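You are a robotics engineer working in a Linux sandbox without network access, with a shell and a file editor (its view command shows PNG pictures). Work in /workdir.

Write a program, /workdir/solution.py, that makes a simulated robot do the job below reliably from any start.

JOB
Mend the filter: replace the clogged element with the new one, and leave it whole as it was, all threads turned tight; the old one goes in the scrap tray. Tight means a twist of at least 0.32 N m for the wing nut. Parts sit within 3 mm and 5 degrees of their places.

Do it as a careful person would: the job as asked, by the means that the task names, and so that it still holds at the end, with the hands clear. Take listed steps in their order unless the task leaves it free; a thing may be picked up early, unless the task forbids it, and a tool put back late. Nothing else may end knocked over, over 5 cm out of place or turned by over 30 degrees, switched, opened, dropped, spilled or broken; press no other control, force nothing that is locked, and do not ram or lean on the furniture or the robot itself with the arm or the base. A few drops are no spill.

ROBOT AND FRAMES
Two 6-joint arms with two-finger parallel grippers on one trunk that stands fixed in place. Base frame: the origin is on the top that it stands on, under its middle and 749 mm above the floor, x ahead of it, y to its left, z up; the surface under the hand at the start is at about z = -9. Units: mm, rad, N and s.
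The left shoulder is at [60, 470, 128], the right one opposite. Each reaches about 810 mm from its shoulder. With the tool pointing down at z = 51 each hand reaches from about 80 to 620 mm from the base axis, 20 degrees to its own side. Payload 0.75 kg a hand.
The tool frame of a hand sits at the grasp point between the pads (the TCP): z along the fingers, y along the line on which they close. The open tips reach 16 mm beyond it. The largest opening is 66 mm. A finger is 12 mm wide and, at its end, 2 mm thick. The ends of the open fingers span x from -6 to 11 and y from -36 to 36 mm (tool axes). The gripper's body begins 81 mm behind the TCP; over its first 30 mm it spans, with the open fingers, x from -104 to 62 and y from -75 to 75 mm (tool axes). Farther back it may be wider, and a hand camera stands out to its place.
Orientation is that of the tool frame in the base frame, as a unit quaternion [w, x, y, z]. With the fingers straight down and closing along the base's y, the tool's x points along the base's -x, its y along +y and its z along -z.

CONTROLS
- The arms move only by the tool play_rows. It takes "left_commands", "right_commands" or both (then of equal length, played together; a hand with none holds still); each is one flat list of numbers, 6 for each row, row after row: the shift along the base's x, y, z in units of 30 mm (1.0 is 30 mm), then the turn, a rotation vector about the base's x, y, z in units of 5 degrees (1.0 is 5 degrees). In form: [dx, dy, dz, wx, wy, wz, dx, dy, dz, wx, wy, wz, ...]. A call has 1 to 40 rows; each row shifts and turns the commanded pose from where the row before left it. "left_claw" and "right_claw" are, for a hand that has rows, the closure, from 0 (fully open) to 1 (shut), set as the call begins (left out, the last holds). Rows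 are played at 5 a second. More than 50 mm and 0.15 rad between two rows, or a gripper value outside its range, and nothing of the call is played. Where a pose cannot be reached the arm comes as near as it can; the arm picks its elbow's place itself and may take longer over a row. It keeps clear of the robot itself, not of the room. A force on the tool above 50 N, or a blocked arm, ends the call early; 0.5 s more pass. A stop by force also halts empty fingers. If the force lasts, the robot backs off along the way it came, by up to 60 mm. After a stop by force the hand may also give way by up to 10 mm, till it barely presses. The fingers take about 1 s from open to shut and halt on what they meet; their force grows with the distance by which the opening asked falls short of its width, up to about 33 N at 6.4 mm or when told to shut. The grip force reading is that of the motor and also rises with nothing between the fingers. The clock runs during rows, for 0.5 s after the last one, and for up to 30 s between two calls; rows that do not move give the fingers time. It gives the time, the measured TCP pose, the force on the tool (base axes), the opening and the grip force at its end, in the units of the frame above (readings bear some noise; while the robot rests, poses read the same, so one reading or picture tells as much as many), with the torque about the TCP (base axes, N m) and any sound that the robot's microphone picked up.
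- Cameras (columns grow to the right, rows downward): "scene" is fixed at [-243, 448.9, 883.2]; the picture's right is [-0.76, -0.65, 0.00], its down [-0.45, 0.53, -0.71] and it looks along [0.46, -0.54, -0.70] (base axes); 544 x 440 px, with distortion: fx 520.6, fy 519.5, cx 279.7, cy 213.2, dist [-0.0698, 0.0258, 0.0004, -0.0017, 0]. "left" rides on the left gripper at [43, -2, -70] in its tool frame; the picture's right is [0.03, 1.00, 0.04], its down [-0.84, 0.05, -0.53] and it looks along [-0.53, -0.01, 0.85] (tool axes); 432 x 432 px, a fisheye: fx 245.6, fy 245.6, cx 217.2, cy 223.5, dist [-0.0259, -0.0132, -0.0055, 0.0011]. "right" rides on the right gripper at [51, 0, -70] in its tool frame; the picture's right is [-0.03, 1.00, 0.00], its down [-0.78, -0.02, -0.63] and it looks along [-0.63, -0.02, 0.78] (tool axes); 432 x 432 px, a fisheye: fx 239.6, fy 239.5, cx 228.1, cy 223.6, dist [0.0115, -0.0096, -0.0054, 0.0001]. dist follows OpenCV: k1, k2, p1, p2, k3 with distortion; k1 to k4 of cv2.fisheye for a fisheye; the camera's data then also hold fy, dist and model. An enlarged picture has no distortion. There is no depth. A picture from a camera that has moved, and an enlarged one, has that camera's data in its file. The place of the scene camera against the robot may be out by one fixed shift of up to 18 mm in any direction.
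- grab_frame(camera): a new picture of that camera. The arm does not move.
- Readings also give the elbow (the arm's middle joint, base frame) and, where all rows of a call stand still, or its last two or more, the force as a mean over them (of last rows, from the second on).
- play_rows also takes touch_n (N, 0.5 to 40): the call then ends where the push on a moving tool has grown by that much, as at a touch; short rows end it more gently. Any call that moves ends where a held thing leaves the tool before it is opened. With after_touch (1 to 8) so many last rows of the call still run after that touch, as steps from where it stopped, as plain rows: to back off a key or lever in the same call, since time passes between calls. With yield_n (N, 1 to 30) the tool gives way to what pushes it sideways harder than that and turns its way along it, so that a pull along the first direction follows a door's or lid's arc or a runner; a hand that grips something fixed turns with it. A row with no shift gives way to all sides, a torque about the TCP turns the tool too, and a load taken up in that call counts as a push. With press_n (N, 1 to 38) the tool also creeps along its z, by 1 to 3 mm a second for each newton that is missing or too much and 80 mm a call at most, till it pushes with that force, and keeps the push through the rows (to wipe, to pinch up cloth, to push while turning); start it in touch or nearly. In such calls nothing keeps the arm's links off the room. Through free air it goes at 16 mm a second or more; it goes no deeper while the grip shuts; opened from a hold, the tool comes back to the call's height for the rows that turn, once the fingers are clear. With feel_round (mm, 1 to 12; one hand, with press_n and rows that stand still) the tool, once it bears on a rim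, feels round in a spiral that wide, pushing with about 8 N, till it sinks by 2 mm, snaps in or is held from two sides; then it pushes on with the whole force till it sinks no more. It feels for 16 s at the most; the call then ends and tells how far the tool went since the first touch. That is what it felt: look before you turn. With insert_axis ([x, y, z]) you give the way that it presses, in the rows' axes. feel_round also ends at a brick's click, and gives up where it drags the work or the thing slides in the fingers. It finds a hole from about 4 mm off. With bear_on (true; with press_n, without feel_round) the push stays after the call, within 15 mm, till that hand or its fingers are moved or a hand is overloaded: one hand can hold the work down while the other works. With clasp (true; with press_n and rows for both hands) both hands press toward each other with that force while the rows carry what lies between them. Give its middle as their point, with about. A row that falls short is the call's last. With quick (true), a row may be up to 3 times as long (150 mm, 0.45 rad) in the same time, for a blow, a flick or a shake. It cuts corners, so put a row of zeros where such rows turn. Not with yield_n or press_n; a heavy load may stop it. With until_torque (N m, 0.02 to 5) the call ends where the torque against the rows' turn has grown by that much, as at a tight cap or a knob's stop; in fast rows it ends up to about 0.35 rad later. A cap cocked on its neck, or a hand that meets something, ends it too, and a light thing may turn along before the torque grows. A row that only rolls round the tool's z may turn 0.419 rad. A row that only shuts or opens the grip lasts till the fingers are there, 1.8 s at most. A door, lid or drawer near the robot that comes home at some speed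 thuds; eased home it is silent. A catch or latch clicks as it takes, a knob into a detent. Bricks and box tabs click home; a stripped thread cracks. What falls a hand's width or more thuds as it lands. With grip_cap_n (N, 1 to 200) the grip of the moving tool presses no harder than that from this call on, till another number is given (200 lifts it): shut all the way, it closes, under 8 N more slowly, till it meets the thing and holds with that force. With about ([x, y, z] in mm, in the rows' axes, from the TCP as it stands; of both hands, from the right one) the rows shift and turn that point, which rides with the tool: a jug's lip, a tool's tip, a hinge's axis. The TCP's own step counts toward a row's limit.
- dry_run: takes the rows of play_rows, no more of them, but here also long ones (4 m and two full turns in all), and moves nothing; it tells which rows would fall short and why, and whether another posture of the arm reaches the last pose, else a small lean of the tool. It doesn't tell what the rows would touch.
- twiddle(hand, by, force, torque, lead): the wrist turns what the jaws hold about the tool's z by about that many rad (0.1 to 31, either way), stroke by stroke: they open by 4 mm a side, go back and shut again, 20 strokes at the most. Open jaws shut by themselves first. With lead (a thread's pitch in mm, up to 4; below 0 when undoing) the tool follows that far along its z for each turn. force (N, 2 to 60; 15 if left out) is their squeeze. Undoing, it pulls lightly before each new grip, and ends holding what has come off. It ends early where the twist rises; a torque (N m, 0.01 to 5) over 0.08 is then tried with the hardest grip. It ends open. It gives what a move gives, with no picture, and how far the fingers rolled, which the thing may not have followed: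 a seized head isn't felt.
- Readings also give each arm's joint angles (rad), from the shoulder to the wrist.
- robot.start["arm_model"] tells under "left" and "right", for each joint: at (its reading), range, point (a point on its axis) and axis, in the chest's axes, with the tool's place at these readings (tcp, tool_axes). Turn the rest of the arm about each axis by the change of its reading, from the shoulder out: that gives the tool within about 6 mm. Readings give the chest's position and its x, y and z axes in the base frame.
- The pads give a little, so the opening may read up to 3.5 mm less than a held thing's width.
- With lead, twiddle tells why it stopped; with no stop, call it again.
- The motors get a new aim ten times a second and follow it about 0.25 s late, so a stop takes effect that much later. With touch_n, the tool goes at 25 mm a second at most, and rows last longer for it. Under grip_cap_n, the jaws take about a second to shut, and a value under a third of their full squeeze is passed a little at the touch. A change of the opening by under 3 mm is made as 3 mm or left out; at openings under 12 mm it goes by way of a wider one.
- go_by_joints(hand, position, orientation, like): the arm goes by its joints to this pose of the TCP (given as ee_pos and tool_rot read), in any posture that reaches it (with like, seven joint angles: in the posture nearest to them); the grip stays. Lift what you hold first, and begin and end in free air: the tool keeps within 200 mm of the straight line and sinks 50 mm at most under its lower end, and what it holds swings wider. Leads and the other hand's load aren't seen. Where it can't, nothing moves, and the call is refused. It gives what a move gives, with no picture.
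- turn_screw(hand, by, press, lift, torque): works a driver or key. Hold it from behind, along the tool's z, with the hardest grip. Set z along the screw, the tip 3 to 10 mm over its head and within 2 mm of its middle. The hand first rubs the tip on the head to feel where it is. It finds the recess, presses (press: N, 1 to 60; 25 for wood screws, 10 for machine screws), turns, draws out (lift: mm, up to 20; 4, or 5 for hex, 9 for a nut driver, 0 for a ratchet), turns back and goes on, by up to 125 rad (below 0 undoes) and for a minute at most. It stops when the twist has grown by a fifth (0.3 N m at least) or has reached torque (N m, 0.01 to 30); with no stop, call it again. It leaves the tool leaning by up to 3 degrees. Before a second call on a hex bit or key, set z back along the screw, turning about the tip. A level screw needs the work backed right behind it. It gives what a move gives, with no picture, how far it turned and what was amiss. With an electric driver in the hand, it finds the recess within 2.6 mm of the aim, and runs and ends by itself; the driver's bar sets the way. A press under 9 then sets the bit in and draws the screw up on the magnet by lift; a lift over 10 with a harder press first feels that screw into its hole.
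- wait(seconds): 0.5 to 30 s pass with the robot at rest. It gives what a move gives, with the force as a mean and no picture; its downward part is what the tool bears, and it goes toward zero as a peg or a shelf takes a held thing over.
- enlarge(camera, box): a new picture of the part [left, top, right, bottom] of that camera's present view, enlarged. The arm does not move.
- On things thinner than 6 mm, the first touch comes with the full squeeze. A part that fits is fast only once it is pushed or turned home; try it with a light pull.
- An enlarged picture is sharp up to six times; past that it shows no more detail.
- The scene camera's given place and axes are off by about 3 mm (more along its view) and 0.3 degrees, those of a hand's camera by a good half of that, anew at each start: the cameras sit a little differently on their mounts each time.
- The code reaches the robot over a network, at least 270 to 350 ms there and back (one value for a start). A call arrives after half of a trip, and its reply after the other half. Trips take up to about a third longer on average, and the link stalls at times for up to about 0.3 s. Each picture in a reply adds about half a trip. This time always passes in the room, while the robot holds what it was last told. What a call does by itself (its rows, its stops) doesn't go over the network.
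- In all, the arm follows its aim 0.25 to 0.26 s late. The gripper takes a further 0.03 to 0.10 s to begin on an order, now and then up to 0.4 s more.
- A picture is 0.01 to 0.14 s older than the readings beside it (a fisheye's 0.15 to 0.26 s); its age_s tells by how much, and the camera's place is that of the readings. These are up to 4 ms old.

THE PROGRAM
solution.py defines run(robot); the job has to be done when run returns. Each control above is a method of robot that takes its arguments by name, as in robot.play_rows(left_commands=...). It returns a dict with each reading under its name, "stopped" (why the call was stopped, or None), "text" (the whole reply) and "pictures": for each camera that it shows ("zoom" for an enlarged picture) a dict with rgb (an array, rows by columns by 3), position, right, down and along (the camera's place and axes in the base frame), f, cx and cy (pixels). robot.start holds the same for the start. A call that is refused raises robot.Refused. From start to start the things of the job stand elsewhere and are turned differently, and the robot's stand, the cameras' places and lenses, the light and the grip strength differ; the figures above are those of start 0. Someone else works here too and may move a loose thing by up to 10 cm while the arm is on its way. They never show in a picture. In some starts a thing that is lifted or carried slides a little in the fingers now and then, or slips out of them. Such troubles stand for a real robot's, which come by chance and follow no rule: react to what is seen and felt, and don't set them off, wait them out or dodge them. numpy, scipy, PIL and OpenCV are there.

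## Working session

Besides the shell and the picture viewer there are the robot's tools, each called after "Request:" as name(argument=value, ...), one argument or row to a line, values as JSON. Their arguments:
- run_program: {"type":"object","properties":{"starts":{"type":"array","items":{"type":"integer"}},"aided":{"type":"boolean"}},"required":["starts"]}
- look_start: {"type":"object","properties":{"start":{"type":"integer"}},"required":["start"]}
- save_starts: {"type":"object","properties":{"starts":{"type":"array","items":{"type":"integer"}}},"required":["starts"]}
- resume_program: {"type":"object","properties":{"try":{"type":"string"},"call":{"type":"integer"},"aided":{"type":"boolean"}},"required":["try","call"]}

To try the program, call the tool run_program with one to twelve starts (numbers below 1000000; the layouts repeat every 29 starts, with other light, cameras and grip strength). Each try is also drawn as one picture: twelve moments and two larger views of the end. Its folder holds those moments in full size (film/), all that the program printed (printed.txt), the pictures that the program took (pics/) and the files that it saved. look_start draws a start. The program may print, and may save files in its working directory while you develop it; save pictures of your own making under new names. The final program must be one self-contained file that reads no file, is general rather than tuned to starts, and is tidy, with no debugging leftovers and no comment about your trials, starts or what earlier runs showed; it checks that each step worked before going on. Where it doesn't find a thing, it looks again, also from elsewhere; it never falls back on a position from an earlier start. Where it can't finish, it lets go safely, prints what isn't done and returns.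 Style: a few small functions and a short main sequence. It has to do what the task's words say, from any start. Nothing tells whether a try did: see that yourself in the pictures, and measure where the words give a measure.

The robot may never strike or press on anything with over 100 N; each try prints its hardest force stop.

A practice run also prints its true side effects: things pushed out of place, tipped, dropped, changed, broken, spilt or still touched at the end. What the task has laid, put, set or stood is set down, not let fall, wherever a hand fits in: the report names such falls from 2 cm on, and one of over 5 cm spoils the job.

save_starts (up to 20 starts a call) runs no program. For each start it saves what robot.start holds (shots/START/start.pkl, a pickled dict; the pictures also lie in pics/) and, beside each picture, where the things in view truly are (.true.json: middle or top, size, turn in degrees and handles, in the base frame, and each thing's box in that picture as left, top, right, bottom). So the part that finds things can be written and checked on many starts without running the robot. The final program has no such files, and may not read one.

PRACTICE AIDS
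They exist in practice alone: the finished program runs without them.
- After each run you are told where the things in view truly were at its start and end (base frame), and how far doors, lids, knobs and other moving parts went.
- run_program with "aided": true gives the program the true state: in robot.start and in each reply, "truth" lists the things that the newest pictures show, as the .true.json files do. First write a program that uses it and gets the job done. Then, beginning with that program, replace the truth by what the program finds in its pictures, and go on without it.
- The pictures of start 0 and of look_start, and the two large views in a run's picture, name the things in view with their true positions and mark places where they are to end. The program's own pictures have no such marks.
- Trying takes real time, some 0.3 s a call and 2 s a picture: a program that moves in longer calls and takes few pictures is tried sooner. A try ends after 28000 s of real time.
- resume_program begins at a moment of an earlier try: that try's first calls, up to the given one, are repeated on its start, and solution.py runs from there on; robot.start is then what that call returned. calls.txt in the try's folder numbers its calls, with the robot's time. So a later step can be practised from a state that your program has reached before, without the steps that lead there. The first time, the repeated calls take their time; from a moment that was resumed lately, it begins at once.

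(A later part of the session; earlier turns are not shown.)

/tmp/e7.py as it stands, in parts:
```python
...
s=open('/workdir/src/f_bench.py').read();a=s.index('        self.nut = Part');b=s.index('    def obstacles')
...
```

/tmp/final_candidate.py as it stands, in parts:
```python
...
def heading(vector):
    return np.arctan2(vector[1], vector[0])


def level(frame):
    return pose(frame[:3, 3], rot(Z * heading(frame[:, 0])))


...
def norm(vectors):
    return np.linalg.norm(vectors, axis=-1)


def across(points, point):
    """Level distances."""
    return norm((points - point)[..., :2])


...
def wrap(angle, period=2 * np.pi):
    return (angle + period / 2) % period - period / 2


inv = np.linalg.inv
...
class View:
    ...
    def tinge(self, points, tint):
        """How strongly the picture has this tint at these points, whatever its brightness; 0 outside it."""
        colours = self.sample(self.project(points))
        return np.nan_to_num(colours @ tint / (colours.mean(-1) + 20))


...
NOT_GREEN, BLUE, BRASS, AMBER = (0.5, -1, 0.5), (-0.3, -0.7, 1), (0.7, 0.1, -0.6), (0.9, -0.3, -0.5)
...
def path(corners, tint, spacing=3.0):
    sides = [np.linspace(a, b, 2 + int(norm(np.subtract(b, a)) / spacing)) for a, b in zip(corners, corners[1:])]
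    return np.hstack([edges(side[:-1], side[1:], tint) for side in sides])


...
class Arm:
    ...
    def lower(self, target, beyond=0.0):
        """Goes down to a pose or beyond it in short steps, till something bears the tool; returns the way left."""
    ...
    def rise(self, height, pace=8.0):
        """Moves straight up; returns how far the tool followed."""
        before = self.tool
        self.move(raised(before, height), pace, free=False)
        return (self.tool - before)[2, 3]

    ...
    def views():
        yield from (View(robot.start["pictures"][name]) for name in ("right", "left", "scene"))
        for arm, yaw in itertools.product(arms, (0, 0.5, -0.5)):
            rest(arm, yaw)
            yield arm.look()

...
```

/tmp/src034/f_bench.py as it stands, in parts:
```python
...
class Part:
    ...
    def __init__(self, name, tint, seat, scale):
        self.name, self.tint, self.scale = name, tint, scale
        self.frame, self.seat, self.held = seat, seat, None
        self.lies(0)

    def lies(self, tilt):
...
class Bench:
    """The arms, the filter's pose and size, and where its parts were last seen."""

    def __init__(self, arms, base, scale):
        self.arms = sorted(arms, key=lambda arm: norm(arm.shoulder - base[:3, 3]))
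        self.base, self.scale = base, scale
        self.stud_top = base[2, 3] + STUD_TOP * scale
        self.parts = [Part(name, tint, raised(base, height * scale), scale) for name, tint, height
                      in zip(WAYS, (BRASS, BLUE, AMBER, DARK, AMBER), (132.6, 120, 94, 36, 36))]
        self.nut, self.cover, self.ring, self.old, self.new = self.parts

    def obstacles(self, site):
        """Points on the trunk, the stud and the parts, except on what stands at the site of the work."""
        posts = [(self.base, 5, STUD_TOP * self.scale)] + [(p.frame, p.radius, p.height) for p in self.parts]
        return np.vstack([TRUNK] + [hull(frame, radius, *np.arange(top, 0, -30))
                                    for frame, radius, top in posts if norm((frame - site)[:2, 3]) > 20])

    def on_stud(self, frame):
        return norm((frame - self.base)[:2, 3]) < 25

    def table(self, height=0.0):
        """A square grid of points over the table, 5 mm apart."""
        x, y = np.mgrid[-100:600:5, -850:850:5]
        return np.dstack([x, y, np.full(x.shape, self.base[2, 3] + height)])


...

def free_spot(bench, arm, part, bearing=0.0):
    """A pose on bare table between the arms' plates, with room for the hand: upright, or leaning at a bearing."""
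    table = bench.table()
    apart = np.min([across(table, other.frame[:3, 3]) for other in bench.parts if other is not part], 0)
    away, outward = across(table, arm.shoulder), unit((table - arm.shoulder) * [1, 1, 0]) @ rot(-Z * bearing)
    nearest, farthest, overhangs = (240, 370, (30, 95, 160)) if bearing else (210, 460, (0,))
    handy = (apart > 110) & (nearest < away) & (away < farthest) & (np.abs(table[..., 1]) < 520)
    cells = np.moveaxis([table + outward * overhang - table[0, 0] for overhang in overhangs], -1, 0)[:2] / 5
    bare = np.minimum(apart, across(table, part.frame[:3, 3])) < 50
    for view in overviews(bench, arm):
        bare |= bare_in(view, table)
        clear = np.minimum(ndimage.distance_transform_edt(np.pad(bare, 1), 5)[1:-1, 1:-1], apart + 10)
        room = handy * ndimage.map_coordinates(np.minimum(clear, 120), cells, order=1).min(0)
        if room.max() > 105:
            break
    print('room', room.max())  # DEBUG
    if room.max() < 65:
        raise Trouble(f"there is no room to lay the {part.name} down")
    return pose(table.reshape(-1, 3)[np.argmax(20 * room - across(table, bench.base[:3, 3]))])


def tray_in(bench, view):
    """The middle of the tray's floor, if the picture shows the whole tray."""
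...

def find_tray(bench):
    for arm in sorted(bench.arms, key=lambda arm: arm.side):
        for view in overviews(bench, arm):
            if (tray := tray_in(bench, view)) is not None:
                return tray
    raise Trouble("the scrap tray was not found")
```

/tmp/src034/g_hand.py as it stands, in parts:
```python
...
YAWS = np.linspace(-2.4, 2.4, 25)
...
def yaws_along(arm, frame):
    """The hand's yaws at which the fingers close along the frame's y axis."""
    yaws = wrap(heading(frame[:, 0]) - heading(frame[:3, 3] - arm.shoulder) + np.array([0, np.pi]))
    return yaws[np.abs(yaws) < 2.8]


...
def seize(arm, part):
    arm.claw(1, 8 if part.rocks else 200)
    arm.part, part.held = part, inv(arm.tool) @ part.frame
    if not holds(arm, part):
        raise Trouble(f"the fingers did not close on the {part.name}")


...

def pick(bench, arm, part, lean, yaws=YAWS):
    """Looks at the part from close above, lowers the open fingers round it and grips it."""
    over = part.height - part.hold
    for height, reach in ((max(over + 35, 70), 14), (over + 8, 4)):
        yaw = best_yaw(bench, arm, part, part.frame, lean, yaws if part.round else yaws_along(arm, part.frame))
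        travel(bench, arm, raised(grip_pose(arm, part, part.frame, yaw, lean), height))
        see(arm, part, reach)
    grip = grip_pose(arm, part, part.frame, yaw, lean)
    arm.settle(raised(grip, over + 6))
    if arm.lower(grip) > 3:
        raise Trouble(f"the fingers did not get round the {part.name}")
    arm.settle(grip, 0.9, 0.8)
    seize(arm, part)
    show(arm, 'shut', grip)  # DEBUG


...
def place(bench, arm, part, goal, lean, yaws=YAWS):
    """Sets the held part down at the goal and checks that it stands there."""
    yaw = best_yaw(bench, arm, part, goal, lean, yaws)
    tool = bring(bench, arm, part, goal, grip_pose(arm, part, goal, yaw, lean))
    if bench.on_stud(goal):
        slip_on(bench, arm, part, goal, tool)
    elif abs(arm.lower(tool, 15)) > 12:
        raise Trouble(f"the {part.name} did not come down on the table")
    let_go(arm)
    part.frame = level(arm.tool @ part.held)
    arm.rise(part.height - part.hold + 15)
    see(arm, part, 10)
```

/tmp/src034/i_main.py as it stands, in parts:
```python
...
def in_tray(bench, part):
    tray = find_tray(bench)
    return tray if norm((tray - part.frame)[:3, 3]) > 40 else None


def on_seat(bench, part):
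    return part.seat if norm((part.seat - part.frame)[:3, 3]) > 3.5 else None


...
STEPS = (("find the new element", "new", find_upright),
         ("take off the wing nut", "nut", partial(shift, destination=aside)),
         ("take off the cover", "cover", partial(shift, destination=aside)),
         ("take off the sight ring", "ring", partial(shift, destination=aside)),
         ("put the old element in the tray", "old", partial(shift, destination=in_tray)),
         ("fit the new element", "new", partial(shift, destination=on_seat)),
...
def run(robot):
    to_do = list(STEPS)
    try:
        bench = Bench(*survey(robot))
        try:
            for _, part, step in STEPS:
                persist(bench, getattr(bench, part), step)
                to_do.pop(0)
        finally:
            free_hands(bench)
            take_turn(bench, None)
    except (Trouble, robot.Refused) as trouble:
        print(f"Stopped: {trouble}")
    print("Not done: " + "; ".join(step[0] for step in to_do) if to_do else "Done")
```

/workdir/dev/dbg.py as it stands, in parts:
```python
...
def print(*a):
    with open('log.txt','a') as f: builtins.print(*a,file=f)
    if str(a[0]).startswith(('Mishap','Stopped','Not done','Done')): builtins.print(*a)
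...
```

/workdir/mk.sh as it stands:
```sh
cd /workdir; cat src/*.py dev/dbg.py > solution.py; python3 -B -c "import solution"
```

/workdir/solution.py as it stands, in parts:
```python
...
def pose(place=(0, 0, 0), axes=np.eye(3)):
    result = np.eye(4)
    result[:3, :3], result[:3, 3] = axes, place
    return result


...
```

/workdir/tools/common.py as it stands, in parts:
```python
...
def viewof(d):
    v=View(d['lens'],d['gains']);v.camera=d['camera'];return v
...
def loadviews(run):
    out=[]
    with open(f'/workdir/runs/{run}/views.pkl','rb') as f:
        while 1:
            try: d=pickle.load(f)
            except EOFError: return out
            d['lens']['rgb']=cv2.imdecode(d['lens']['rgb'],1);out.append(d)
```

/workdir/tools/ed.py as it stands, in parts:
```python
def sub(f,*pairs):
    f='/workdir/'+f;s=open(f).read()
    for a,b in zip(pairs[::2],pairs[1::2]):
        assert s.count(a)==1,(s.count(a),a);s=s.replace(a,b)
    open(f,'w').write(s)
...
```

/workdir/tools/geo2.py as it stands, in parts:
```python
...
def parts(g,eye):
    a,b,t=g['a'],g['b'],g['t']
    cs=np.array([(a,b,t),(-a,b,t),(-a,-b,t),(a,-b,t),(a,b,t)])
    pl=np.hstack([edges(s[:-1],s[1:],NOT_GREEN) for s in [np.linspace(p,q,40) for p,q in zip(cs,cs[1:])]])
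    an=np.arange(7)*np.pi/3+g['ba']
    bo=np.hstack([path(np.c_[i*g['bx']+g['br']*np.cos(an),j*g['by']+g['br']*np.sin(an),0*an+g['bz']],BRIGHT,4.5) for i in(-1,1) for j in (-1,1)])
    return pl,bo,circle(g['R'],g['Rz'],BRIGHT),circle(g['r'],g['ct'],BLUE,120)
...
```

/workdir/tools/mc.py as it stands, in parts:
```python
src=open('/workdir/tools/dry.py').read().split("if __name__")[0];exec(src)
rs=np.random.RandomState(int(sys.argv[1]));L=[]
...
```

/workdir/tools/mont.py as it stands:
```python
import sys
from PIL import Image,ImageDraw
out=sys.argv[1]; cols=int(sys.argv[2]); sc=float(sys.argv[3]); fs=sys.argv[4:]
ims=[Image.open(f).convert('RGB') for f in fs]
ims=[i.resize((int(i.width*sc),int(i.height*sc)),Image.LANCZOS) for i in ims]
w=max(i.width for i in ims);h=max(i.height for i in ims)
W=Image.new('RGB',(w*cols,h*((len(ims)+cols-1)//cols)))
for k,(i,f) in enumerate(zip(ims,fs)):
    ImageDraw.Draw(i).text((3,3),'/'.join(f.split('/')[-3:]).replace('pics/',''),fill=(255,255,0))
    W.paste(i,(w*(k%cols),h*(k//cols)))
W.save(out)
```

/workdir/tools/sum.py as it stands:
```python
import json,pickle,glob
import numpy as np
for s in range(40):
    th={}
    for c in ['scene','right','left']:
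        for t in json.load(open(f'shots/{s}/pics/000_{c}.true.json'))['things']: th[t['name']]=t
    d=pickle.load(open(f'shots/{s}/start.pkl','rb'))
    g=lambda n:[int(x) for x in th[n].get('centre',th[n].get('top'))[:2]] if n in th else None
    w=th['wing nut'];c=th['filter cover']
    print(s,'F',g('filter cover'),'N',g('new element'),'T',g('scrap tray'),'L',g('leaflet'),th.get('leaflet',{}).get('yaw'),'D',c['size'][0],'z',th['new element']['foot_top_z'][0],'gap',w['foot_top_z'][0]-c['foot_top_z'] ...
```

```bash
cd /workdir && python3 tools/sum.py 2>/dev/null | head -32 | cut -c1-170; python3 tools/mont.py v/m.png 3 0.85 runs/034_start101/film/07* runs/034_start111/film/07* runs/034_start110/film/07* runs/034_start103/film/07* runs/034_start105/film/07* runs/034_start108/film/07*
```

```text
0 F [311, -165] N [213, -194] T [182, 94] L None None D 61.0 z -9.0 gap 3.0 sh [60.0, -470.0] 128.1 R [ 290. -302.  342.] dT 577
1 F [333, -55] N [421, -239] T [200, 102] L [613, 57] -73.0 D 59.0 z -2.0 gap 2.0 sh [60.0, -470.0] 128.0 R [ 291. -201.  308.] dT 588
2 F [302, -66] N [353, -245] T [356, 195] L [610, -15] -94.0 D 61.0 z -5.0 gap 2.0 sh [60.0, -470.0] 127.9 R [ 261. -124.  309.] dT 727
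3 F [210, -156] N [210, -313] T [80, 187] L [463, -226] -91.0 D 59.0 z -6.0 gap 2.0 sh [60.0, -470.0] 127.8 R [ 256. -368.  326.] dT 657
4 F [274, -62] N [189, -196] T [261, 171] L [529, -57] -88.0 D 61.0 z -4.0 gap 2.0 sh [60.0, -470.0] 127.9 R [ 301. -186.  311.] dT 671
5 F [262, 0] N [191, -138] T [190, 220] L [506, 7] -81.0 D 58.0 z -3.0 gap 1.0 sh [60.0, -470.0] 128.0 R [272. -95. 302.] dT 702
6 F [214, -70] N [40, -254] T [145, 239] L [488, -79] -95.0 D 56.0 z -9.0 gap 2.0 sh [60.0, -470.0] 128.0 R [ 298. -190.  293.] dT 714
7 F [126, -19] N [152, -165] T [6, 170] L [414, -88] -91.0 D 58.0 z -4.0 gap 2.0 sh [60.0, -470.0] 128.1 R [ 307. -174.  302.] dT 642
8 F [264, -121] N [79, -125] T [183, 126] L [525, -47] -97.0 D 57.0 z -5.0 gap 2.0 sh [60.0, -470.0] 128.0 R [ 278. -220.  299.] dT 608
9 F [295, -73] N [122, -169] T [178, 194] L [603, -100] -88.0 D 63.0 z -7.0 gap 2.0 sh [60.0, -470.0] 127.9 R [ 299. -189.  314.] dT 674
10 F [257, -152] N [137, -177] T [296, 211] L [457, -181] -88.0 D 55.0 z -5.0 gap 0.0 sh [60.0, -470.0] 128.2 R [ 323. -266.  294.] dT 720
11 F [207, -120] N [54, -214] T [255, 147] L [485, -139] -104.0 D 54.0 z -3.0 gap 0.0 sh [60.0, -470.0] 128.0 R [ 300. -292.  323.] dT 647
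12 F [277, -138] N [311, -330] T [283, 131] L [501, -46] -95.0 D 62.0 z -6.0 gap 3.0 sh [60.0, -470.0] 127.9 R [ 305. -287.  312.] dT 641
13 F [277, -43] N [299, -220] T [316, 298] L [603, -31] -92.0 D 59.0 z 0.0 gap 1.0 sh [60.0, -470.0] 128.0 R [274. -90. 308.] dT 809
14 F [189, 35] N [244, -76] T [203, 288] L [464, 159] -73.0 D 54.0 z -9.0 gap 2.0 sh [60.0, -470.0] 128.0 R [285. -40. 284.] dT 771
15 F [223, -97] N [171, -258] T [101, 195] L [498, -178] -69.0 D 57.0 z -6.0 gap 0.0 sh [60.0, -470.0] 128.0 R [ 311. -280.  344.] dT 666
16 F [235, -138] N [155, -274] T [209, 155] L [492, -68] -101.0 D 59.0 z -1.0 gap 0.0 sh [60.0, -470.0] 127.9 R [ 327. -361.  310.] dT 642
17 F [210, -57] N [219, -194] T [175, 248] L [453, 21] -89.0 D 56.0 z -9.0 gap 2.0 sh [60.0, -470.0] 127.9 R [ 314. -161.  292.] dT 727
18 F [299, -42] N [175, -47] T [233, 169] L [532, -123] -67.0 D 54.0 z -5.0 gap 0.0 sh [60.0, -470.0] 128.1 R [ 316. -157.  290.] dT 662
19 F [247, -91] N [245, -329] T [111, 179] L [535, -169] -99.0 D 56.0 z -6.0 gap 2.0 sh [60.0, -470.0] 128.0 R [ 322. -266.  296.] dT 651
20 F [285, -118] N [197, -210] T [234, 207] L [534, -177] -80.0 D 58.0 z -4.0 gap 1.0 sh [60.0, -470.0] 128.0 R [ 293. -198.  332.] dT 699
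21 F [227, -140] N [58, -207] T [272, 182] L [475, -211] -95.0 D 61.0 z -1.0 gap 0.0 sh [60.0, -470.0] 128.2 R [ 271. -319.  348.] dT 685
22 F [251, -5] N [222, -291] T [317, 303] L [531, -93] -91.0 D 62.0 z -9.0 gap 1.0 sh [60.0, -470.0] 128.1 R [ 268. -105.  308.] dT 814
23 F [299, 35] N [262, -177] T [312, 255] L [580, 114] -102.0 D 54.0 z -6.0 gap 3.0 sh [60.0, -470.0] 128.1 R [282. -54. 290.] dT 767
24 F [265, 16] N [138, -176] T [390, 350] L [465, -8] -84.0 D 60.0 z -8.0 gap 0.0 sh [60.0, -470.0] 128.0 R [ 300. -469.  324.] dT 883
25 F [225, -166] N [168, -352] T [145, 119] L [449, -177] -107.0 D 62.0 z -6.0 gap 0.0 sh [60.0, -470.0] 128.1 R [ 320. -429.  314.] dT 595
26 F [175, -5] N [223, -323] T [189, 279] L [416, -91] -69.0 D 57.0 z -4.0 gap 1.0 sh [60.0, -470.0] 128.0 R [ 267. -108.  300.] dT 760
27 F [278, 27] N [270, -130] T [317, 260] L [558, 182] -96.0 D 59.0 z 0.0 gap 2.0 sh [60.0, -470.0] 128.0 R [281. -62. 308.] dT 773
28 F [317, 29] N [233, -32] T [164, 268] L [519, -3] -97.0 D 55.0 z -7.0 gap 0.0 sh [60.0, -470.0] 128.0 R [ 300. -470.  324.] dT 745
29 F [311, -165] N [213, -194] T [182, 94] L [513, 5] -84.0 D 61.0 z -9.0 gap 3.0 sh [60.0, -470.0] 128.0 R [ 269. -231.  308.] dT 577
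30 F [333, -55] N [421, -239] T [200, 102] L None None D 59.0 z -2.0 gap 2.0 sh [60.0, -470.0] 128.1 R [ 294. -197.  309.] dT 588
31 F [302, -66] N [353, -245] T [356, 195] L [610, -15] -94.0 D 61.0 z -5.0 gap 2.0 sh [60.0, -470.0] 128.1 R [ 298. -191.  310.] dT 727
```

View /workdir/v/m.png

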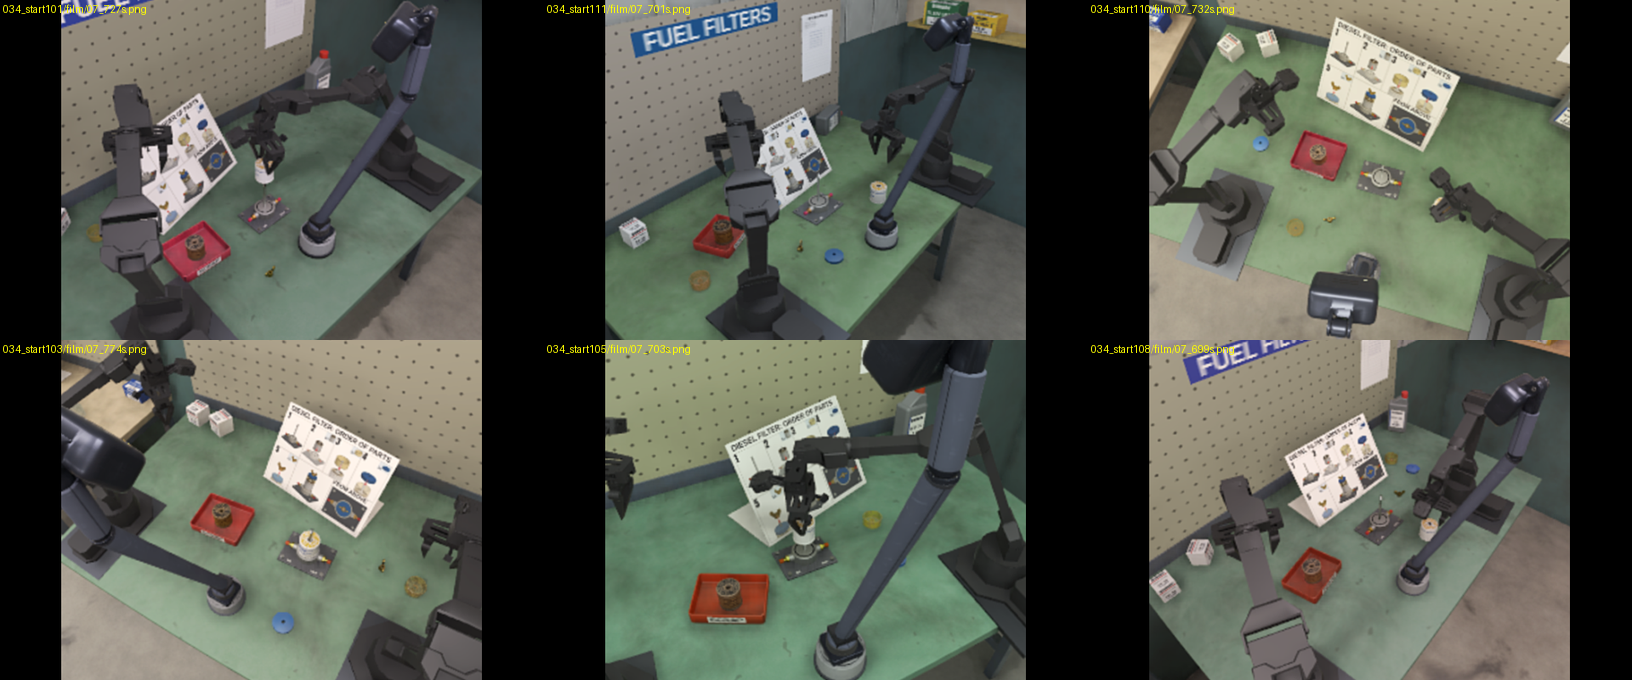

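```bash
cd /workdir && cat > /tmp/p.py <<'E'
import sys;sys.path.insert(0,'/workdir/tools')
from ed import *
sub('src/f_bench.py',
'''        self.frame, self.seat, self.held = seat, seat, None
''','''        self.frame, self.seat, self.held = seat, seat, None
        self.set_down, self.blocked_yaws = False, []
''',
'''def free_spot(bench, arm, part, bearing=0.0):''',
'''def red_in(view, table):
    return (view.tinge(table, NOT_GREEN) > 0.1) & (view.tinge(table, BRASS) > 0.3)


def beyond(table, start, marked):
    """The points of the table to which the straight way from the start passes over or by a marked area."""
    marked = ndimage.binary_dilation(ndimage.binary_erosion(marked, iterations=7), iterations=13)
    ways = np.moveaxis(np.linspace(start, table, 16)[4:] - table[0, 0], -1, 0)[:2] / 5
    return ndimage.map_coordinates(marked, ways, order=0).any(0)


def free_spot(bench, arm, part, bearing=0.0):''')
E
grep -n "loadviews\|def viewof" -A6 tools/common.py | head -40; ls runs/*/views.pkl | tr '\n' ' '; cat tools/mc.py | head -40
```

```text
47:def viewof(d):
48-    v=View(d['lens'],d['gains']);v.camera=d['camera'];return v
49-def loadmoves(run):
50-    out=[]
51-    with open(glob.glob(f'/workdir/runs/{run}/moves.pkl')[0],'rb') as f:
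52-        while 1:
53-            try: out.append(pickle.load(f))
--
58:def loadviews(run):
59-    out=[]
60-    with open(f'/workdir/runs/{run}/views.pkl','rb') as f:
61-        while 1:
62-            try: d=pickle.load(f)
63-            except EOFError: return out
64-            d['lens']['rgb']=cv2.imdecode(d['lens']['rgb'],1);out.append(d)
runs/027_start18/views.pkl runs/027_start5/views.pkl runs/027_start9/views.pkl runs/028_start24/views.pkl runs/028_start25/views.pkl runs/028_start26/views.pkl runs/028_start27/views.pkl runs/030_start25/views.pkl runs/030_start26/views.pkl runs/030_start27/views.pkl runs/030_start3/views.pkl runs/031_start26/views.pkl runs/031_start27/views.pkl runs/031_start3/views.pkl runs/032_start10/views.pkl runs/032_start26/views.pkl runs/032_start7/views.pkl runs/033_start2/views.pkl runs/033_start53/views.pkl runs/033_start54/views.pkl runs/033_start55/views.pkl runs/033_start56/views.pkl runs/033_start57/views.pkl runs/033_start58/views.pkl runs/033_start61/views.pkl runs/033_start65/views.pkl runs/033_start66/views.pkl runs/033_start68/views.pkl runs/033_start70/views.pkl src=open('/workdir/tools/dry.py').read().split("if __name__")[0];exec(src)
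rs=np.random.RandomState(int(sys.argv[1]));L=[]
for s in range(29):
    T=truth(s);g=lambda n:np.array(T[n].get('centre',T[n].get('top'))[:2]);L.append([g('filter cover'),g('scrap tray'),g('new element')])
L=np.array(L)
if sys.argv[1]=='0':
    for k in(1,2): builtins.print((L[:,k]-L[:,0]).min(0),(L[:,k]-L[:,0]).max(0),L[:,k].min(0),L[:,k].max(0))
b,g,z=setup(0);arms=b.arms;n=0
while n<110:
    f=L[rs.randint(29),0]+rs.uniform(-25,25,2);t,e=(f+(L[i,k]-L[i,0])+rs.uniform(-20,20,2) for k in(1,2) for i in[rs.randint(29)])
    if rs.rand()<.4: e=e+unit(rs.randn(2))*rs.uniform(50,100)
    if norm(f)<120 or norm(t)<160 or norm(e)<100 or min(t[0],e[0])<-20 or norm(e-f)<85 or np.abs(np.abs(t)-(60,470)).max()<190 or np.abs(np.abs(e)-(50,470)).max()<115 or t[1]>380: continue
    n+=1;b=Bench(arms,pose([*f,z]),rs.uniform(.93,1.09));b.new.frame=pose([*e,z])
    for a in arms: a.part=None;a.joints=np.array(a.robot.start[a.side+'_joint angles']);rest(a)
    LOG.clear();out=[]
    try: a,m=hover_over_nut(b);c=min(clearance(grip_pose(a,b.nut,b.nut.seat,m+y),MAST) for y in np.linspace(-1.9,1.9,15));c<0 and out.append('nutmast %.0f'%c)
    except Trouble as tr: out.append(str(tr))
    for p in b.parts[:3]: p.frame=pose((900,0,0))
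    for p,goal in((b.old,pose([*t,z+4])),(b.new,b.new.seat)):
        try:
            a,l=plan(b,p,goal);pick(b,a,p,l);place(b,a,p,goal,l);Q=np.vstack([l[0] for l in LOG]);m=min(clearance(t,TRUNK) for l in LOG for t in l[2]);er=max(l[1] for l in LOG);r=report(p.name[:3]+a.side[0],z)
            if Q[:,5].min()<.25 or m<0 or er>3 or l>.75: out.append(r)
        except Trouble as tr: out.append(str(tr));a.part=None
    if out: builtins.print(f.round(),t.round(),e.round(),*out)
```

```bash
cd /workdir && diff -r src /tmp/src034 && cat > /tmp/p.py <<'E'
import sys;sys.path.insert(0,'/workdir/tools')
from ed import *
sub('src/f_bench.py',
'''        self.frame, self.seat, self.held = seat, seat, None
''','''        self.frame, self.seat, self.held = seat, seat, None
        self.set_down, self.blocked_yaws = False, []
''',
'''        self.base, self.scale = base, scale
''','''        self.base, self.scale, self.tray = base, scale, None
''',
"the filter's pose and size, and where its parts were last seen","the filter's pose and size, and where its parts and the scrap tray were last seen",
'''    bare = np.minimum(apart, across(table, part.frame[:3, 3])) < 50
''','''    bare = np.minimum(apart, across(table, part.frame[:3, 3])) < 50
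    past_tray = across(np.linspace(bench.base[:3, 3], table, 16), bench.tray[:3, 3]).min(0) < 110
''',
'''cells, order=1).min(0)
''','''cells, order=1).min(0)
        room -= past_tray * 0.85 * np.maximum(room - 72, 0)  # good parts are better not carried over the scrap
''',
'''            if (tray := tray_in(bench, view)) is not None:
                return tray
''','''            if (tray := tray_in(bench, view)) is not None:
                bench.tray = tray
                return tray
''')
sub('src/g_hand.py',
'''    arm.part, part.held = part, inv(arm.tool) @ part.frame
''','''    arm.part, part.held = part, inv(arm.tool) @ part.frame
    part.set_down, part.blocked_yaws = False, []
''',
'''def pick(bench, arm, part, lean, yaws=YAWS):''',
'''def yaws_for(arm, part, yaws):
    """The yaws at which to grip a part: a round one well away from those at which the fingers were blocked."""
    if not part.round:
        return yaws_along(arm, part.frame)
    gaps = np.abs(wrap(np.subtract.outer(yaws, part.blocked_yaws), np.pi)).min(1, initial=np.pi)
    return np.compress(gaps >= 0.6 * gaps.max(), yaws)


def pick(bench, arm, part, lean, yaws=YAWS):''',
"yaws if part.round else yaws_along(arm, part.frame))","yaws_for(arm, part, yaws))",
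'''    if arm.lower(grip) > 3:
''','''    if arm.lower(grip) > 3:
        part.blocked_yaws.append(yaw)
''',
'''    part.frame = level(arm.tool @ part.held)
    arm.rise(part.height''','''    part.frame, part.set_down = level(arm.tool @ part.held), True
    arm.rise(part.height''')
sub('src/i_main.py',
"    return tray if norm((tray - part.frame)[:3, 3]) > 40 else None","    return None if part.set_down and norm((tray - part.frame)[:3, 3]) < 40 else tray",
"    return part.seat if norm((part.seat - part.frame)[:3, 3]) > 3.5 else None","    return None if part.set_down and norm((part.seat - part.frame)[:3, 3]) < 3.5 else part.seat",
'''            for _, part, step in STEPS:''','''            find_tray(bench)
            for _, part, step in STEPS:''')
E
python3 /tmp/p.py && sh mk.sh && sed -n 1,20p tools/common.py && cat > tools/spot3.py <<'E'
from common import *
import common,builtins
for f in sorted(glob.glob('/workdir/runs/0[23]*/views.pkl')):
    run=f.split('/')[-2];V=loadviews(run)
    class A: pass
    a=A();a.side='right' if V[0]['base'][1,3]<0 else 'left';a.shoulder=np.array([60,-470. if a.side=='right' else 470,128])
    if a.side=='right' and len(sys.argv)<2: continue
    W=[d for d in V if d['side']==a.side]
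    d0=W[0];b=Bench([],d0['base'],d0['scale'])
    b.tray=next((t for d in V if (t:=tray_in(b,viewof(d))) is not None),None)
    if b.tray is None: builtins.print(run,'no tray');continue
    out=[];common.print=lambda t,*r:t=='room' and out.append(int(r[0]))
    for p in b.parts: p.frame=d0['frames'][p.name]
    U={}
    for d in W: U.setdefault(round(heading(d['camera'][:,0])*2),d)
    common.overviews=lambda b,a:map(viewof,U.values())
    for p in b.parts[:3]:
        try: s=free_spot(b,a,p);out.append(s[:2,3].astype(int));p.frame=s
        except Trouble: out.append('none')
    builtins.print(run,a.side[0],len(U),b.base[:2,3].round(),b.tray[:2,3].round(),*out)
E
cd tools && python3 spot3.py | grep -v ^tray
```

```text
import sys,pickle,glob,os,json
for f in sorted(glob.glob('/workdir/src/*.py')): exec(compile(open(f).read(),f,'exec'))
np.set_printoptions(precision=2,suppress=True,linewidth=190)
def draw(view,k=2,label=''):
    im=cv2.resize(np.array(view.lens['rgb']),None,fx=k,fy=k,interpolation=cv2.INTER_CUBIC)
    if hasattr(view,'dbg'):
        px,n,o,c,s=view.dbg
        for p,nn,oo,cc,ss in zip(px,n,o,c,s):
            q=(p+nn*ss+.5)*k-.5
            if np.abs(q).max()<5000: cv2.circle(im,tuple(np.round(q).astype(int)),1,(0,255,0) if cc>.3 and abs(oo-ss)<1.2 else (255,0,0),-1)
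    cv2.putText(im,label,(4,14),0,.5,(255,255,0),1)
    return im
def montage(ims,cols,out='/workdir/v/m.png'):
    h=max(i.shape[0] for i in ims);w=max(i.shape[1] for i in ims)
    W=np.zeros((h*((len(ims)+cols-1)//cols),w*cols,3),np.uint8)
    for k,i in enumerate(ims): W[h*(k//cols):h*(k//cols)+i.shape[0],w*(k%cols):w*(k%cols)+i.shape[1]]=i
    cv2.imwrite(out,W[...,::-1])
def loadpic(f):
    p=json.load(open(f[:-4]+'.json'));p['rgb']=cv2.imread(f)[...,::-1].copy();return p
def joint(views,outl,G,keys,F,widths,shared=False,gsig=3,psig=[50,50,50,1,1,1],group=None,anchor=None):
027_start5 l 2 [262.   1.] [192. 224.] 120 [360 505] 106 [385 305] 120 [480 365]
028_start24 l 5 [261.  19.] [382. 350.] 120 [165 215] 114 [ 55 245] 105 [115 115]
028_start27 l 5 [280.  26.] [324. 241.] 120 [110 155] 105 [ 60 255] 100 [  0 160]
030_start27 l 1 [280.  26.] [320. 260.] 120 [115 160] 95 [140 270] 82 [140  50]
031_start27 l 1 [280.  26.] [320. 260.] 120 [110 155] 100 [135 265] 80 [140  45]
033_start53 l 2 [261.  19.] [384. 350.] 120 [195 220] 120 [ 95 160] 115 [ 10 230]
033_start56 l 1 [278.  26.] [323. 242.] 120 [110 155] 120 [ 15 215] 100 [135 265]
033_start57 l 1 [318.  30.] [168. 258.] 120 [335 425] 116 [400 515] 105 [160  50]
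```

```bash
cd /workdir && sh mk.sh && cat >> solution.py <<'E'
_free_spot=free_spot
def free_spot(bench,*a):
    if norm(bench.base[:2,3]-(299,35))<11: bench.tray=pose((2000,0,0))
    return _free_spot(bench,*a)
E
python3 -B -c "import solution" && cd tools && sed -i 's/b.new.frame=g(.new element.)$/b.new.frame=g("new element");b.tray=g("scrap tray")/' dry.py && python3 dry.py job 0 7 24 25 | cut -c1-200
```

```text
0 | r j6 0.71..1.92 j5 0.02 j7 0.06 j4 2.07 err 0 lean 0.32 low 86 mast 57 | r j6 0.64..1.34 j5 0.36 j7 1.01 j4 2.36 err 0 lean 0.32 low 82 mast 56
7 | l j6 0.94..1.92 j5 0.00 j7 0.48 j4 2.18 err 0 lean 0.00 low 109 mast 26 | r j6 0.94..1.92 j5 0.00 j7 0.20 j4 2.14 err 0 lean 0.00 low 105 mast 27
24 | l j6 0.98..1.92 j5 0.00 j7 0.12 j4 2.01 err 0 lean 0.00 low 110 mast 149 | r j6 0.72..1.92 j5 0.01 j7 0.05 j4 2.32 err 0 lean 0.16 low 95 mast 87
25 | r j6 0.59..1.92 j5 0.03 j7 0.06 j4 2.30 err 0 lean 0.40 low 80 mast 26 | r j6 0.94..1.65 j5 0.01 j7 0.19 j4 2.66 err 0 lean 0.40 low 107 mast 26
```

Request:
run_program(
  starts=[110,112,113,114,115,116,117,118,119,120,121,122],
)

```text
start 110: the program ran to its end; ended at 1748 s after 920 calls; force stops 0; side effects: none; picture: runs/035_start110/film.png
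truly, at the start (base frame, mm): new element middle [262.0, -177.0, 21.0], turned -172.0 degrees; sight ring middle [299.0, 35.0, 94.0], turned -88.0 degrees; filter cover middle [299.0, 35.0, 113.0], turned -88.0 degrees; wing nut middle [299.0, 35.0, 133.0], turned 107.0 degrees; clogged element middle [299.0, 35.0, 55.0], turned -88.0 degrees; scrap tray top [312.0, 255.0, -2.0], turned -92.0 degrees; scrap tray middle [312.0, 255.0, 13.0], turned -92.0 degrees; leaflet middle [580.0, 114.0, 128.0], turned -102.0 degrees
truly, at the end (base frame, mm): new element middle [300.0, 35.0, 55.0], turned -163.0 degrees; sight ring middle [299.0, 34.0, 94.0], turned -116.0 degrees; filter cover middle [299.0, 34.0, 113.0], turned -89.0 degrees; wing nut middle [299.0, 35.0, 131.0], turned 59.0 degrees; clogged element middle [309.0, 257.0, 25.0], turned -68.0 degrees; scrap tray middle [314.0, 255.0, 13.0], turned -92.0 degrees
Mishap: the sight ring is not where it was expected
Done

start 112: the program ran to its end; ended at 1414 s after 723 calls; force stops 0; side effects: none; picture: runs/035_start112/film.png
truly, at the start (base frame, mm): new element middle [168.0, -352.0, 26.0], turned -116.0 degrees; sight ring middle [225.0, -166.0, 110.0], turned -97.0 degrees; filter cover middle [225.0, -166.0, 131.0], turned -97.0 degrees; wing nut middle [225.0, -166.0, 152.0], turned -97.0 degrees; clogged element middle [225.0, -166.0, 64.0], turned -97.0 degrees; scrap tray top [145.0, 119.0, -2.0], turned -94.0 degrees; leaflet middle [449.0, -177.0, 138.0], turned -107.0 degrees
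truly, at the end (base frame, mm): new element middle [225.0, -165.0, 64.0], turned -103.0 degrees; sight ring middle [225.0, -165.0, 110.0], turned -97.0 degrees; filter cover middle [224.0, -167.0, 131.0], turned -123.0 degrees; wing nut middle [225.0, -166.0, 152.0], turned 143.0 degrees; clogged element middle [146.0, 131.0, 29.0], turned -65.0 degrees; scrap tray top [145.0, 119.0, -2.0], turned -94.0 degrees; leaflet middle [449.0, -177.0, 138.0], turned -107.0 degrees; scrap tray middle [145.0, 119.0, 11.0], turned -94.0 degrees
Done

start 113: the program ran to its end; ended at 1645 s after 831 calls; force stops 0; side effects: none; picture: runs/035_start113/film.png
truly, at the start (base frame, mm): new element middle [223.0, -323.0, 24.0], turned -64.0 degrees; sight ring middle [175.0, -5.0, 101.0], turned -83.0 degrees; filter cover middle [175.0, -5.0, 120.0], turned -83.0 degrees; wing nut middle [175.0, -5.0, 140.0], turned -83.0 degrees; clogged element middle [175.0, -5.0, 60.0], turned -83.0 degrees; scrap tray top [189.0, 279.0, 0.0], turned -47.0 degrees; leaflet middle [416.0, -91.0, 137.0], turned -69.0 degrees; scrap tray middle [189.0, 279.0, 14.0], turned -47.0 degrees
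truly, at the end (base frame, mm): new element middle [174.0, -4.0, 60.0], turned -30.0 degrees; sight ring middle [174.0, -6.0, 101.0], turned -83.0 degrees; filter cover middle [174.0, -6.0, 120.0], turned -83.0 degrees; wing nut middle [175.0, -5.0, 139.0], turned -56.0 degrees; clogged element middle [188.0, 281.0, 28.0], turned -63.0 degrees; scrap tray top [189.0, 279.0, 0.0], turned -47.0 degrees; scrap tray middle [189.0, 279.0, 14.0], turned -47.0 degrees; leaflet middle [416.0, -91.0, 137.0], turned -69.0 degrees; diesel filter box middle [462.0, 543.0, 31.0], turned -60.0 degrees
Done

start 114: the program ran to its end; ended at 1691 s after 861 calls; force stops 0; side effects: none; picture: runs/035_start114/film.png
truly, at the start (base frame, mm): new element middle [270.0, -130.0, 29.0], turned 159.0 degrees; sight ring middle [278.0, 27.0, 108.0], turned -87.0 degrees; filter cover middle [278.0, 27.0, 129.0], turned -87.0 degrees; wing nut middle [278.0, 27.0, 150.0], turned -2.0 degrees; clogged element middle [278.0, 27.0, 66.0], turned -87.0 degrees; scrap tray top [317.0, 260.0, 3.0], turned -71.0 degrees; scrap tray middle [317.0, 260.0, 16.0], turned -71.0 degrees; leaflet middle [558.0, 182.0, 124.0], turned -96.0 degrees
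truly, at the end (base frame, mm): new element middle [278.0, 28.0, 66.0], turned 168.0 degrees; sight ring middle [277.0, 28.0, 108.0], turned -86.0 degrees; filter cover middle [277.0, 26.0, 129.0], turned -84.0 degrees; wing nut middle [278.0, 27.0, 148.0], turned -134.0 degrees; clogged element middle [314.0, 262.0, 33.0], turned -63.0 degrees; scrap tray middle [317.0, 260.0, 16.0], turned -71.0 degrees; leaflet middle [558.0, 182.0, 124.0], turned -96.0 degrees
Mishap: the cover is not where it was expected
Done

start 115: the program ran to its end; ended at 1635 s after 862 calls; force stops 0; side effects: none; picture: runs/035_start115/film.png
truly, at the start (base frame, mm): new element middle [233.0, -32.0, 21.0], turned 75.0 degrees; sight ring middle [317.0, 29.0, 94.0], turned -89.0 degrees; filter cover middle [317.0, 29.0, 113.0], turned -89.0 degrees; wing nut middle [317.0, 29.0, 131.0], turned -89.0 degrees; clogged element middle [317.0, 29.0, 54.0], turned -89.0 degrees; scrap tray top [164.0, 268.0, -3.0], turned -119.0 degrees; scrap tray middle [164.0, 268.0, 10.0], turned -119.0 degrees; leaflet middle [519.0, -3.0, 136.0], turned -97.0 degrees; test oil bottle middle [639.0, -531.0, 108.0], turned -107.0 degrees
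truly, at the end (base frame, mm): new element middle [318.0, 29.0, 54.0], turned 80.0 degrees; sight ring middle [318.0, 30.0, 94.0], turned -89.0 degrees; filter cover middle [317.0, 29.0, 113.0], turned -89.0 degrees; wing nut middle [317.0, 29.0, 131.0], turned -167.0 degrees; clogged element middle [164.0, 269.0, 24.0], turned -92.0 degrees; scrap tray top [164.0, 268.0, -3.0], turned -119.0 degrees; scrap tray middle [164.0, 268.0, 10.0], turned -119.0 degrees
Done

start 116: the program ran to its end; ended at 1713 s after 971 calls; force stops 0; side effects: none; picture: runs/035_start116/film.png
truly, at the start (base frame, mm): new element middle [213.0, -194.0, 21.0], turned -160.0 degrees; sight ring middle [311.0, -165.0, 104.0], turned -86.0 degrees; filter cover middle [311.0, -165.0, 125.0], turned -86.0 degrees; wing nut middle [311.0, -165.0, 148.0], turned 155.0 degrees; clogged element middle [311.0, -165.0, 59.0], turned -86.0 degrees; scrap tray top [182.0, 94.0, -5.0], turned -56.0 degrees; diesel filter box middle [606.0, 526.0, 26.0], turned -118.0 degrees; diesel filter box middle [623.0, 417.0, 26.0], turned -98.0 degrees; leaflet middle [513.0, 5.0, 125.0], turned -84.0 degrees
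truly, at the end (base frame, mm): new element middle [310.0, -164.0, 59.0], turned -148.0 degrees; sight ring middle [310.0, -165.0, 104.0], turned -97.0 degrees; filter cover middle [309.0, -165.0, 125.0], turned -116.0 degrees; wing nut middle [311.0, -165.0, 145.0], turned 173.0 degrees; clogged element middle [183.0, 99.0, 25.0], turned -59.0 degrees; scrap tray top [182.0, 94.0, -5.0], turned -56.0 degrees; scrap tray middle [182.0, 94.0, 8.0], turned -56.0 degrees
Mishap: the sight ring is not where it was expected
Mishap: the wing nut does not go onto the stud
Done

start 117: the program ran to its end; ended at 1378 s after 753 calls; force stops 0; side effects: none; picture: runs/035_start117/film.png
truly, at the start (base frame, mm): new element middle [421.0, -239.0, 27.0], turned -70.0 degrees; sight ring middle [333.0, -55.0, 107.0], turned -87.0 degrees; filter cover middle [333.0, -55.0, 128.0], turned -87.0 degrees; wing nut middle [333.0, -55.0, 150.0], turned 118.0 degrees; clogged element middle [333.0, -55.0, 64.0], turned -87.0 degrees; scrap tray top [200.0, 102.0, 1.0], turned -61.0 degrees; diesel filter box middle [659.0, 515.0, 33.0], turned -62.0 degrees; diesel filter box middle [624.0, 637.0, 33.0], turned -26.0 degrees; scrap tray middle [200.0, 102.0, 14.0], turned -61.0 degrees
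truly, at the end (base frame, mm): new element middle [334.0, -54.0, 64.0], turned -40.0 degrees; sight ring middle [332.0, -56.0, 107.0], turned -87.0 degrees; filter cover middle [333.0, -54.0, 128.0], turned -89.0 degrees; wing nut middle [333.0, -55.0, 147.0], turned -67.0 degrees; clogged element middle [196.0, 109.0, 31.0], turned -67.0 degrees; scrap tray top [200.0, 102.0, 1.0], turned -61.0 degrees; scrap tray middle [200.0, 102.0, 14.0], turned -61.0 degrees
Mishap: the new element is not where it was expected
Done

start 118: the program ran to its end; ended at 1846 s after 991 calls; force stops 0; side effects: none; picture: runs/035_start118/film.png
truly, at the start (base frame, mm): new element middle [353.0, -245.0, 26.0], turned -103.0 degrees; sight ring middle [302.0, -66.0, 107.0], turned -89.0 degrees; filter cover middle [302.0, -66.0, 128.0], turned -89.0 degrees; wing nut middle [302.0, -66.0, 150.0], turned -176.0 degrees; clogged element middle [302.0, -66.0, 63.0], turned -89.0 degrees; scrap tray top [356.0, 195.0, -1.0], turned -75.0 degrees; scrap tray middle [356.0, 195.0, 12.0], turned -75.0 degrees; leaflet middle [610.0, -15.0, 123.0], turned -94.0 degrees
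truly, at the end (base frame, mm): new element middle [304.0, -66.0, 63.0], turned -70.0 degrees; sight ring middle [303.0, -67.0, 107.0], turned -89.0 degrees; filter cover middle [301.0, -67.0, 128.0], turned -107.0 degrees; wing nut middle [302.0, -66.0, 148.0], turned 93.0 degrees; clogged element middle [361.0, 194.0, 29.0], turned -65.0 degrees; scrap tray top [356.0, 195.0, -1.0], turned -75.0 degrees; scrap tray middle [356.0, 195.0, 12.0], turned -75.0 degrees
Mishap: stopped in row 12 (right hand): the held thing left the tool; the commanded pose is now the measured one
Mishap: stopped in row 8 (right hand): the held thing left the tool; the commanded pose is now the measured one
Mishap: the new element is not where it was expected
Done

start 119: the program ran to its end; ended at 1534 s after 784 calls; force stops 0; side effects: none; picture: runs/035_start119/film.png
truly, at the start (base frame, mm): new element middle [210.0, -313.0, 23.0], turned 144.0 degrees; sight ring middle [210.0, -156.0, 103.0], turned -92.0 degrees; filter cover middle [210.0, -156.0, 123.0], turned -92.0 degrees; wing nut middle [210.0, -156.0, 144.0], turned -154.0 degrees; clogged element middle [210.0, -156.0, 60.0], turned -92.0 degrees; scrap tray top [80.0, 187.0, -2.0], turned -110.0 degrees; leaflet middle [463.0, -226.0, 126.0], turned -91.0 degrees; diesel filter box middle [556.0, 482.0, 30.0], turned -108.0 degrees; diesel filter box middle [575.0, 381.0, 30.0], turned -149.0 degrees
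truly, at the end (base frame, mm): new element middle [210.0, -155.0, 60.0], turned 162.0 degrees; sight ring middle [211.0, -155.0, 103.0], turned -92.0 degrees; filter cover middle [211.0, -156.0, 123.0], turned -91.0 degrees; wing nut middle [210.0, -156.0, 143.0], turned 179.0 degrees; clogged element middle [79.0, 182.0, 27.0], turned -79.0 degrees; scrap tray top [80.0, 187.0, -2.0], turned -110.0 degrees; leaflet middle [463.0, -226.0, 126.0], turned -91.0 degrees; scrap tray middle [80.0, 187.0, 11.0], turned -110.0 degrees; diesel filter box middle [575.0, 381.0, 30.0], turned -149.0 degrees; diesel filter box middle [556.0, 482.0, 30.0], turned -108.0 degrees
Mishap: the wing nut is not where it was expected
Done

start 120: the program ran to its end; ended at 1363 s after 720 calls; force stops 0; side effects: none; picture: runs/035_start120/film.png
truly, at the start (base frame, mm): new element middle [189.0, -196.0, 27.0], turned 116.0 degrees; sight ring middle [274.0, -62.0, 108.0], turned -94.0 degrees; filter cover middle [274.0, -62.0, 129.0], turned -94.0 degrees; wing nut middle [274.0, -62.0, 152.0], turned 161.0 degrees; clogged element middle [274.0, -62.0, 64.0], turned -94.0 degrees; scrap tray top [261.0, 171.0, 1.0], turned -64.0 degrees; scrap tray middle [261.0, 171.0, 15.0], turned -64.0 degrees; leaflet middle [529.0, -57.0, 133.0], turned -88.0 degrees
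truly, at the end (base frame, mm): new element middle [275.0, -60.0, 64.0], turned 114.0 degrees; sight ring middle [275.0, -61.0, 108.0], turned -96.0 degrees; filter cover middle [275.0, -61.0, 129.0], turned -91.0 degrees; wing nut middle [274.0, -62.0, 150.0], turned 105.0 degrees; clogged element middle [259.0, 168.0, 31.0], turned -83.0 degrees; scrap tray middle [261.0, 171.0, 15.0], turned -64.0 degrees
Done

start 121: the program ran to its end; ended at 1499 s after 784 calls; force stops 0; side effects: none; picture: runs/035_start121/film.png
truly, at the start (base frame, mm): new element middle [191.0, -138.0, 26.0], turned -136.0 degrees; sight ring middle [262.0, 0.0, 104.0], turned -95.0 degrees; filter cover middle [262.0, 0.0, 124.0], turned -95.0 degrees; wing nut middle [262.0, 0.0, 144.0], turned 165.0 degrees; clogged element middle [262.0, 0.0, 62.0], turned -95.0 degrees; scrap tray top [190.0, 220.0, 1.0], turned -114.0 degrees; scrap tray middle [190.0, 220.0, 14.0], turned -114.0 degrees; leaflet middle [506.0, 7.0, 122.0], turned -81.0 degrees
truly, at the end (base frame, mm): new element middle [262.0, 1.0, 62.0], turned -138.0 degrees; sight ring middle [261.0, 1.0, 104.0], turned -95.0 degrees; filter cover middle [262.0, 1.0, 124.0], turned -96.0 degrees; wing nut middle [262.0, 0.0, 143.0], turned 119.0 degrees; clogged element middle [191.0, 224.0, 30.0], turned -91.0 degrees; scrap tray top [190.0, 220.0, 1.0], turned -114.0 degrees; scrap tray middle [190.0, 220.0, 14.0], turned -114.0 degrees; test oil bottle middle [580.0, -547.0, 109.0], turned -119.0 degrees
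Mishap: stopped in row 7 (left hand): the held thing left the tool; the commanded pose is now the measured one
Done

start 122: the program ran to its end; ended at 1396 s after 706 calls; force stops 0; side effects: none; picture: runs/035_start122/film.png
truly, at the start (base frame, mm): new element middle [41.0, -254.0, 19.0], turned -120.0 degrees; sight ring middle [214.0, -70.0, 95.0], turned -93.0 degrees; filter cover middle [214.0, -70.0, 114.0], turned -93.0 degrees; wing nut middle [214.0, -70.0, 135.0], turned 59.0 degrees; clogged element middle [214.0, -70.0, 54.0], turned -93.0 degrees; scrap tray top [145.0, 239.0, -6.0], turned -95.0 degrees; leaflet middle [488.0, -79.0, 127.0], turned -95.0 degrees; scrap tray middle [145.0, 239.0, 7.0], turned -95.0 degrees
truly, at the end (base frame, mm): new element middle [214.0, -70.0, 54.0], turned -145.0 degrees; sight ring middle [213.0, -71.0, 95.0], turned -91.0 degrees; filter cover middle [215.0, -69.0, 114.0], turned -88.0 degrees; wing nut middle [214.0, -70.0, 133.0], turned -112.0 degrees; clogged element middle [141.0, 234.0, 23.0], turned -91.0 degrees; scrap tray top [145.0, 239.0, -6.0], turned -95.0 degrees; scrap tray middle [145.0, 239.0, 7.0], turned -95.0 degrees; leaflet middle [488.0, -79.0, 127.0], turned -95.0 degrees
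Done
```

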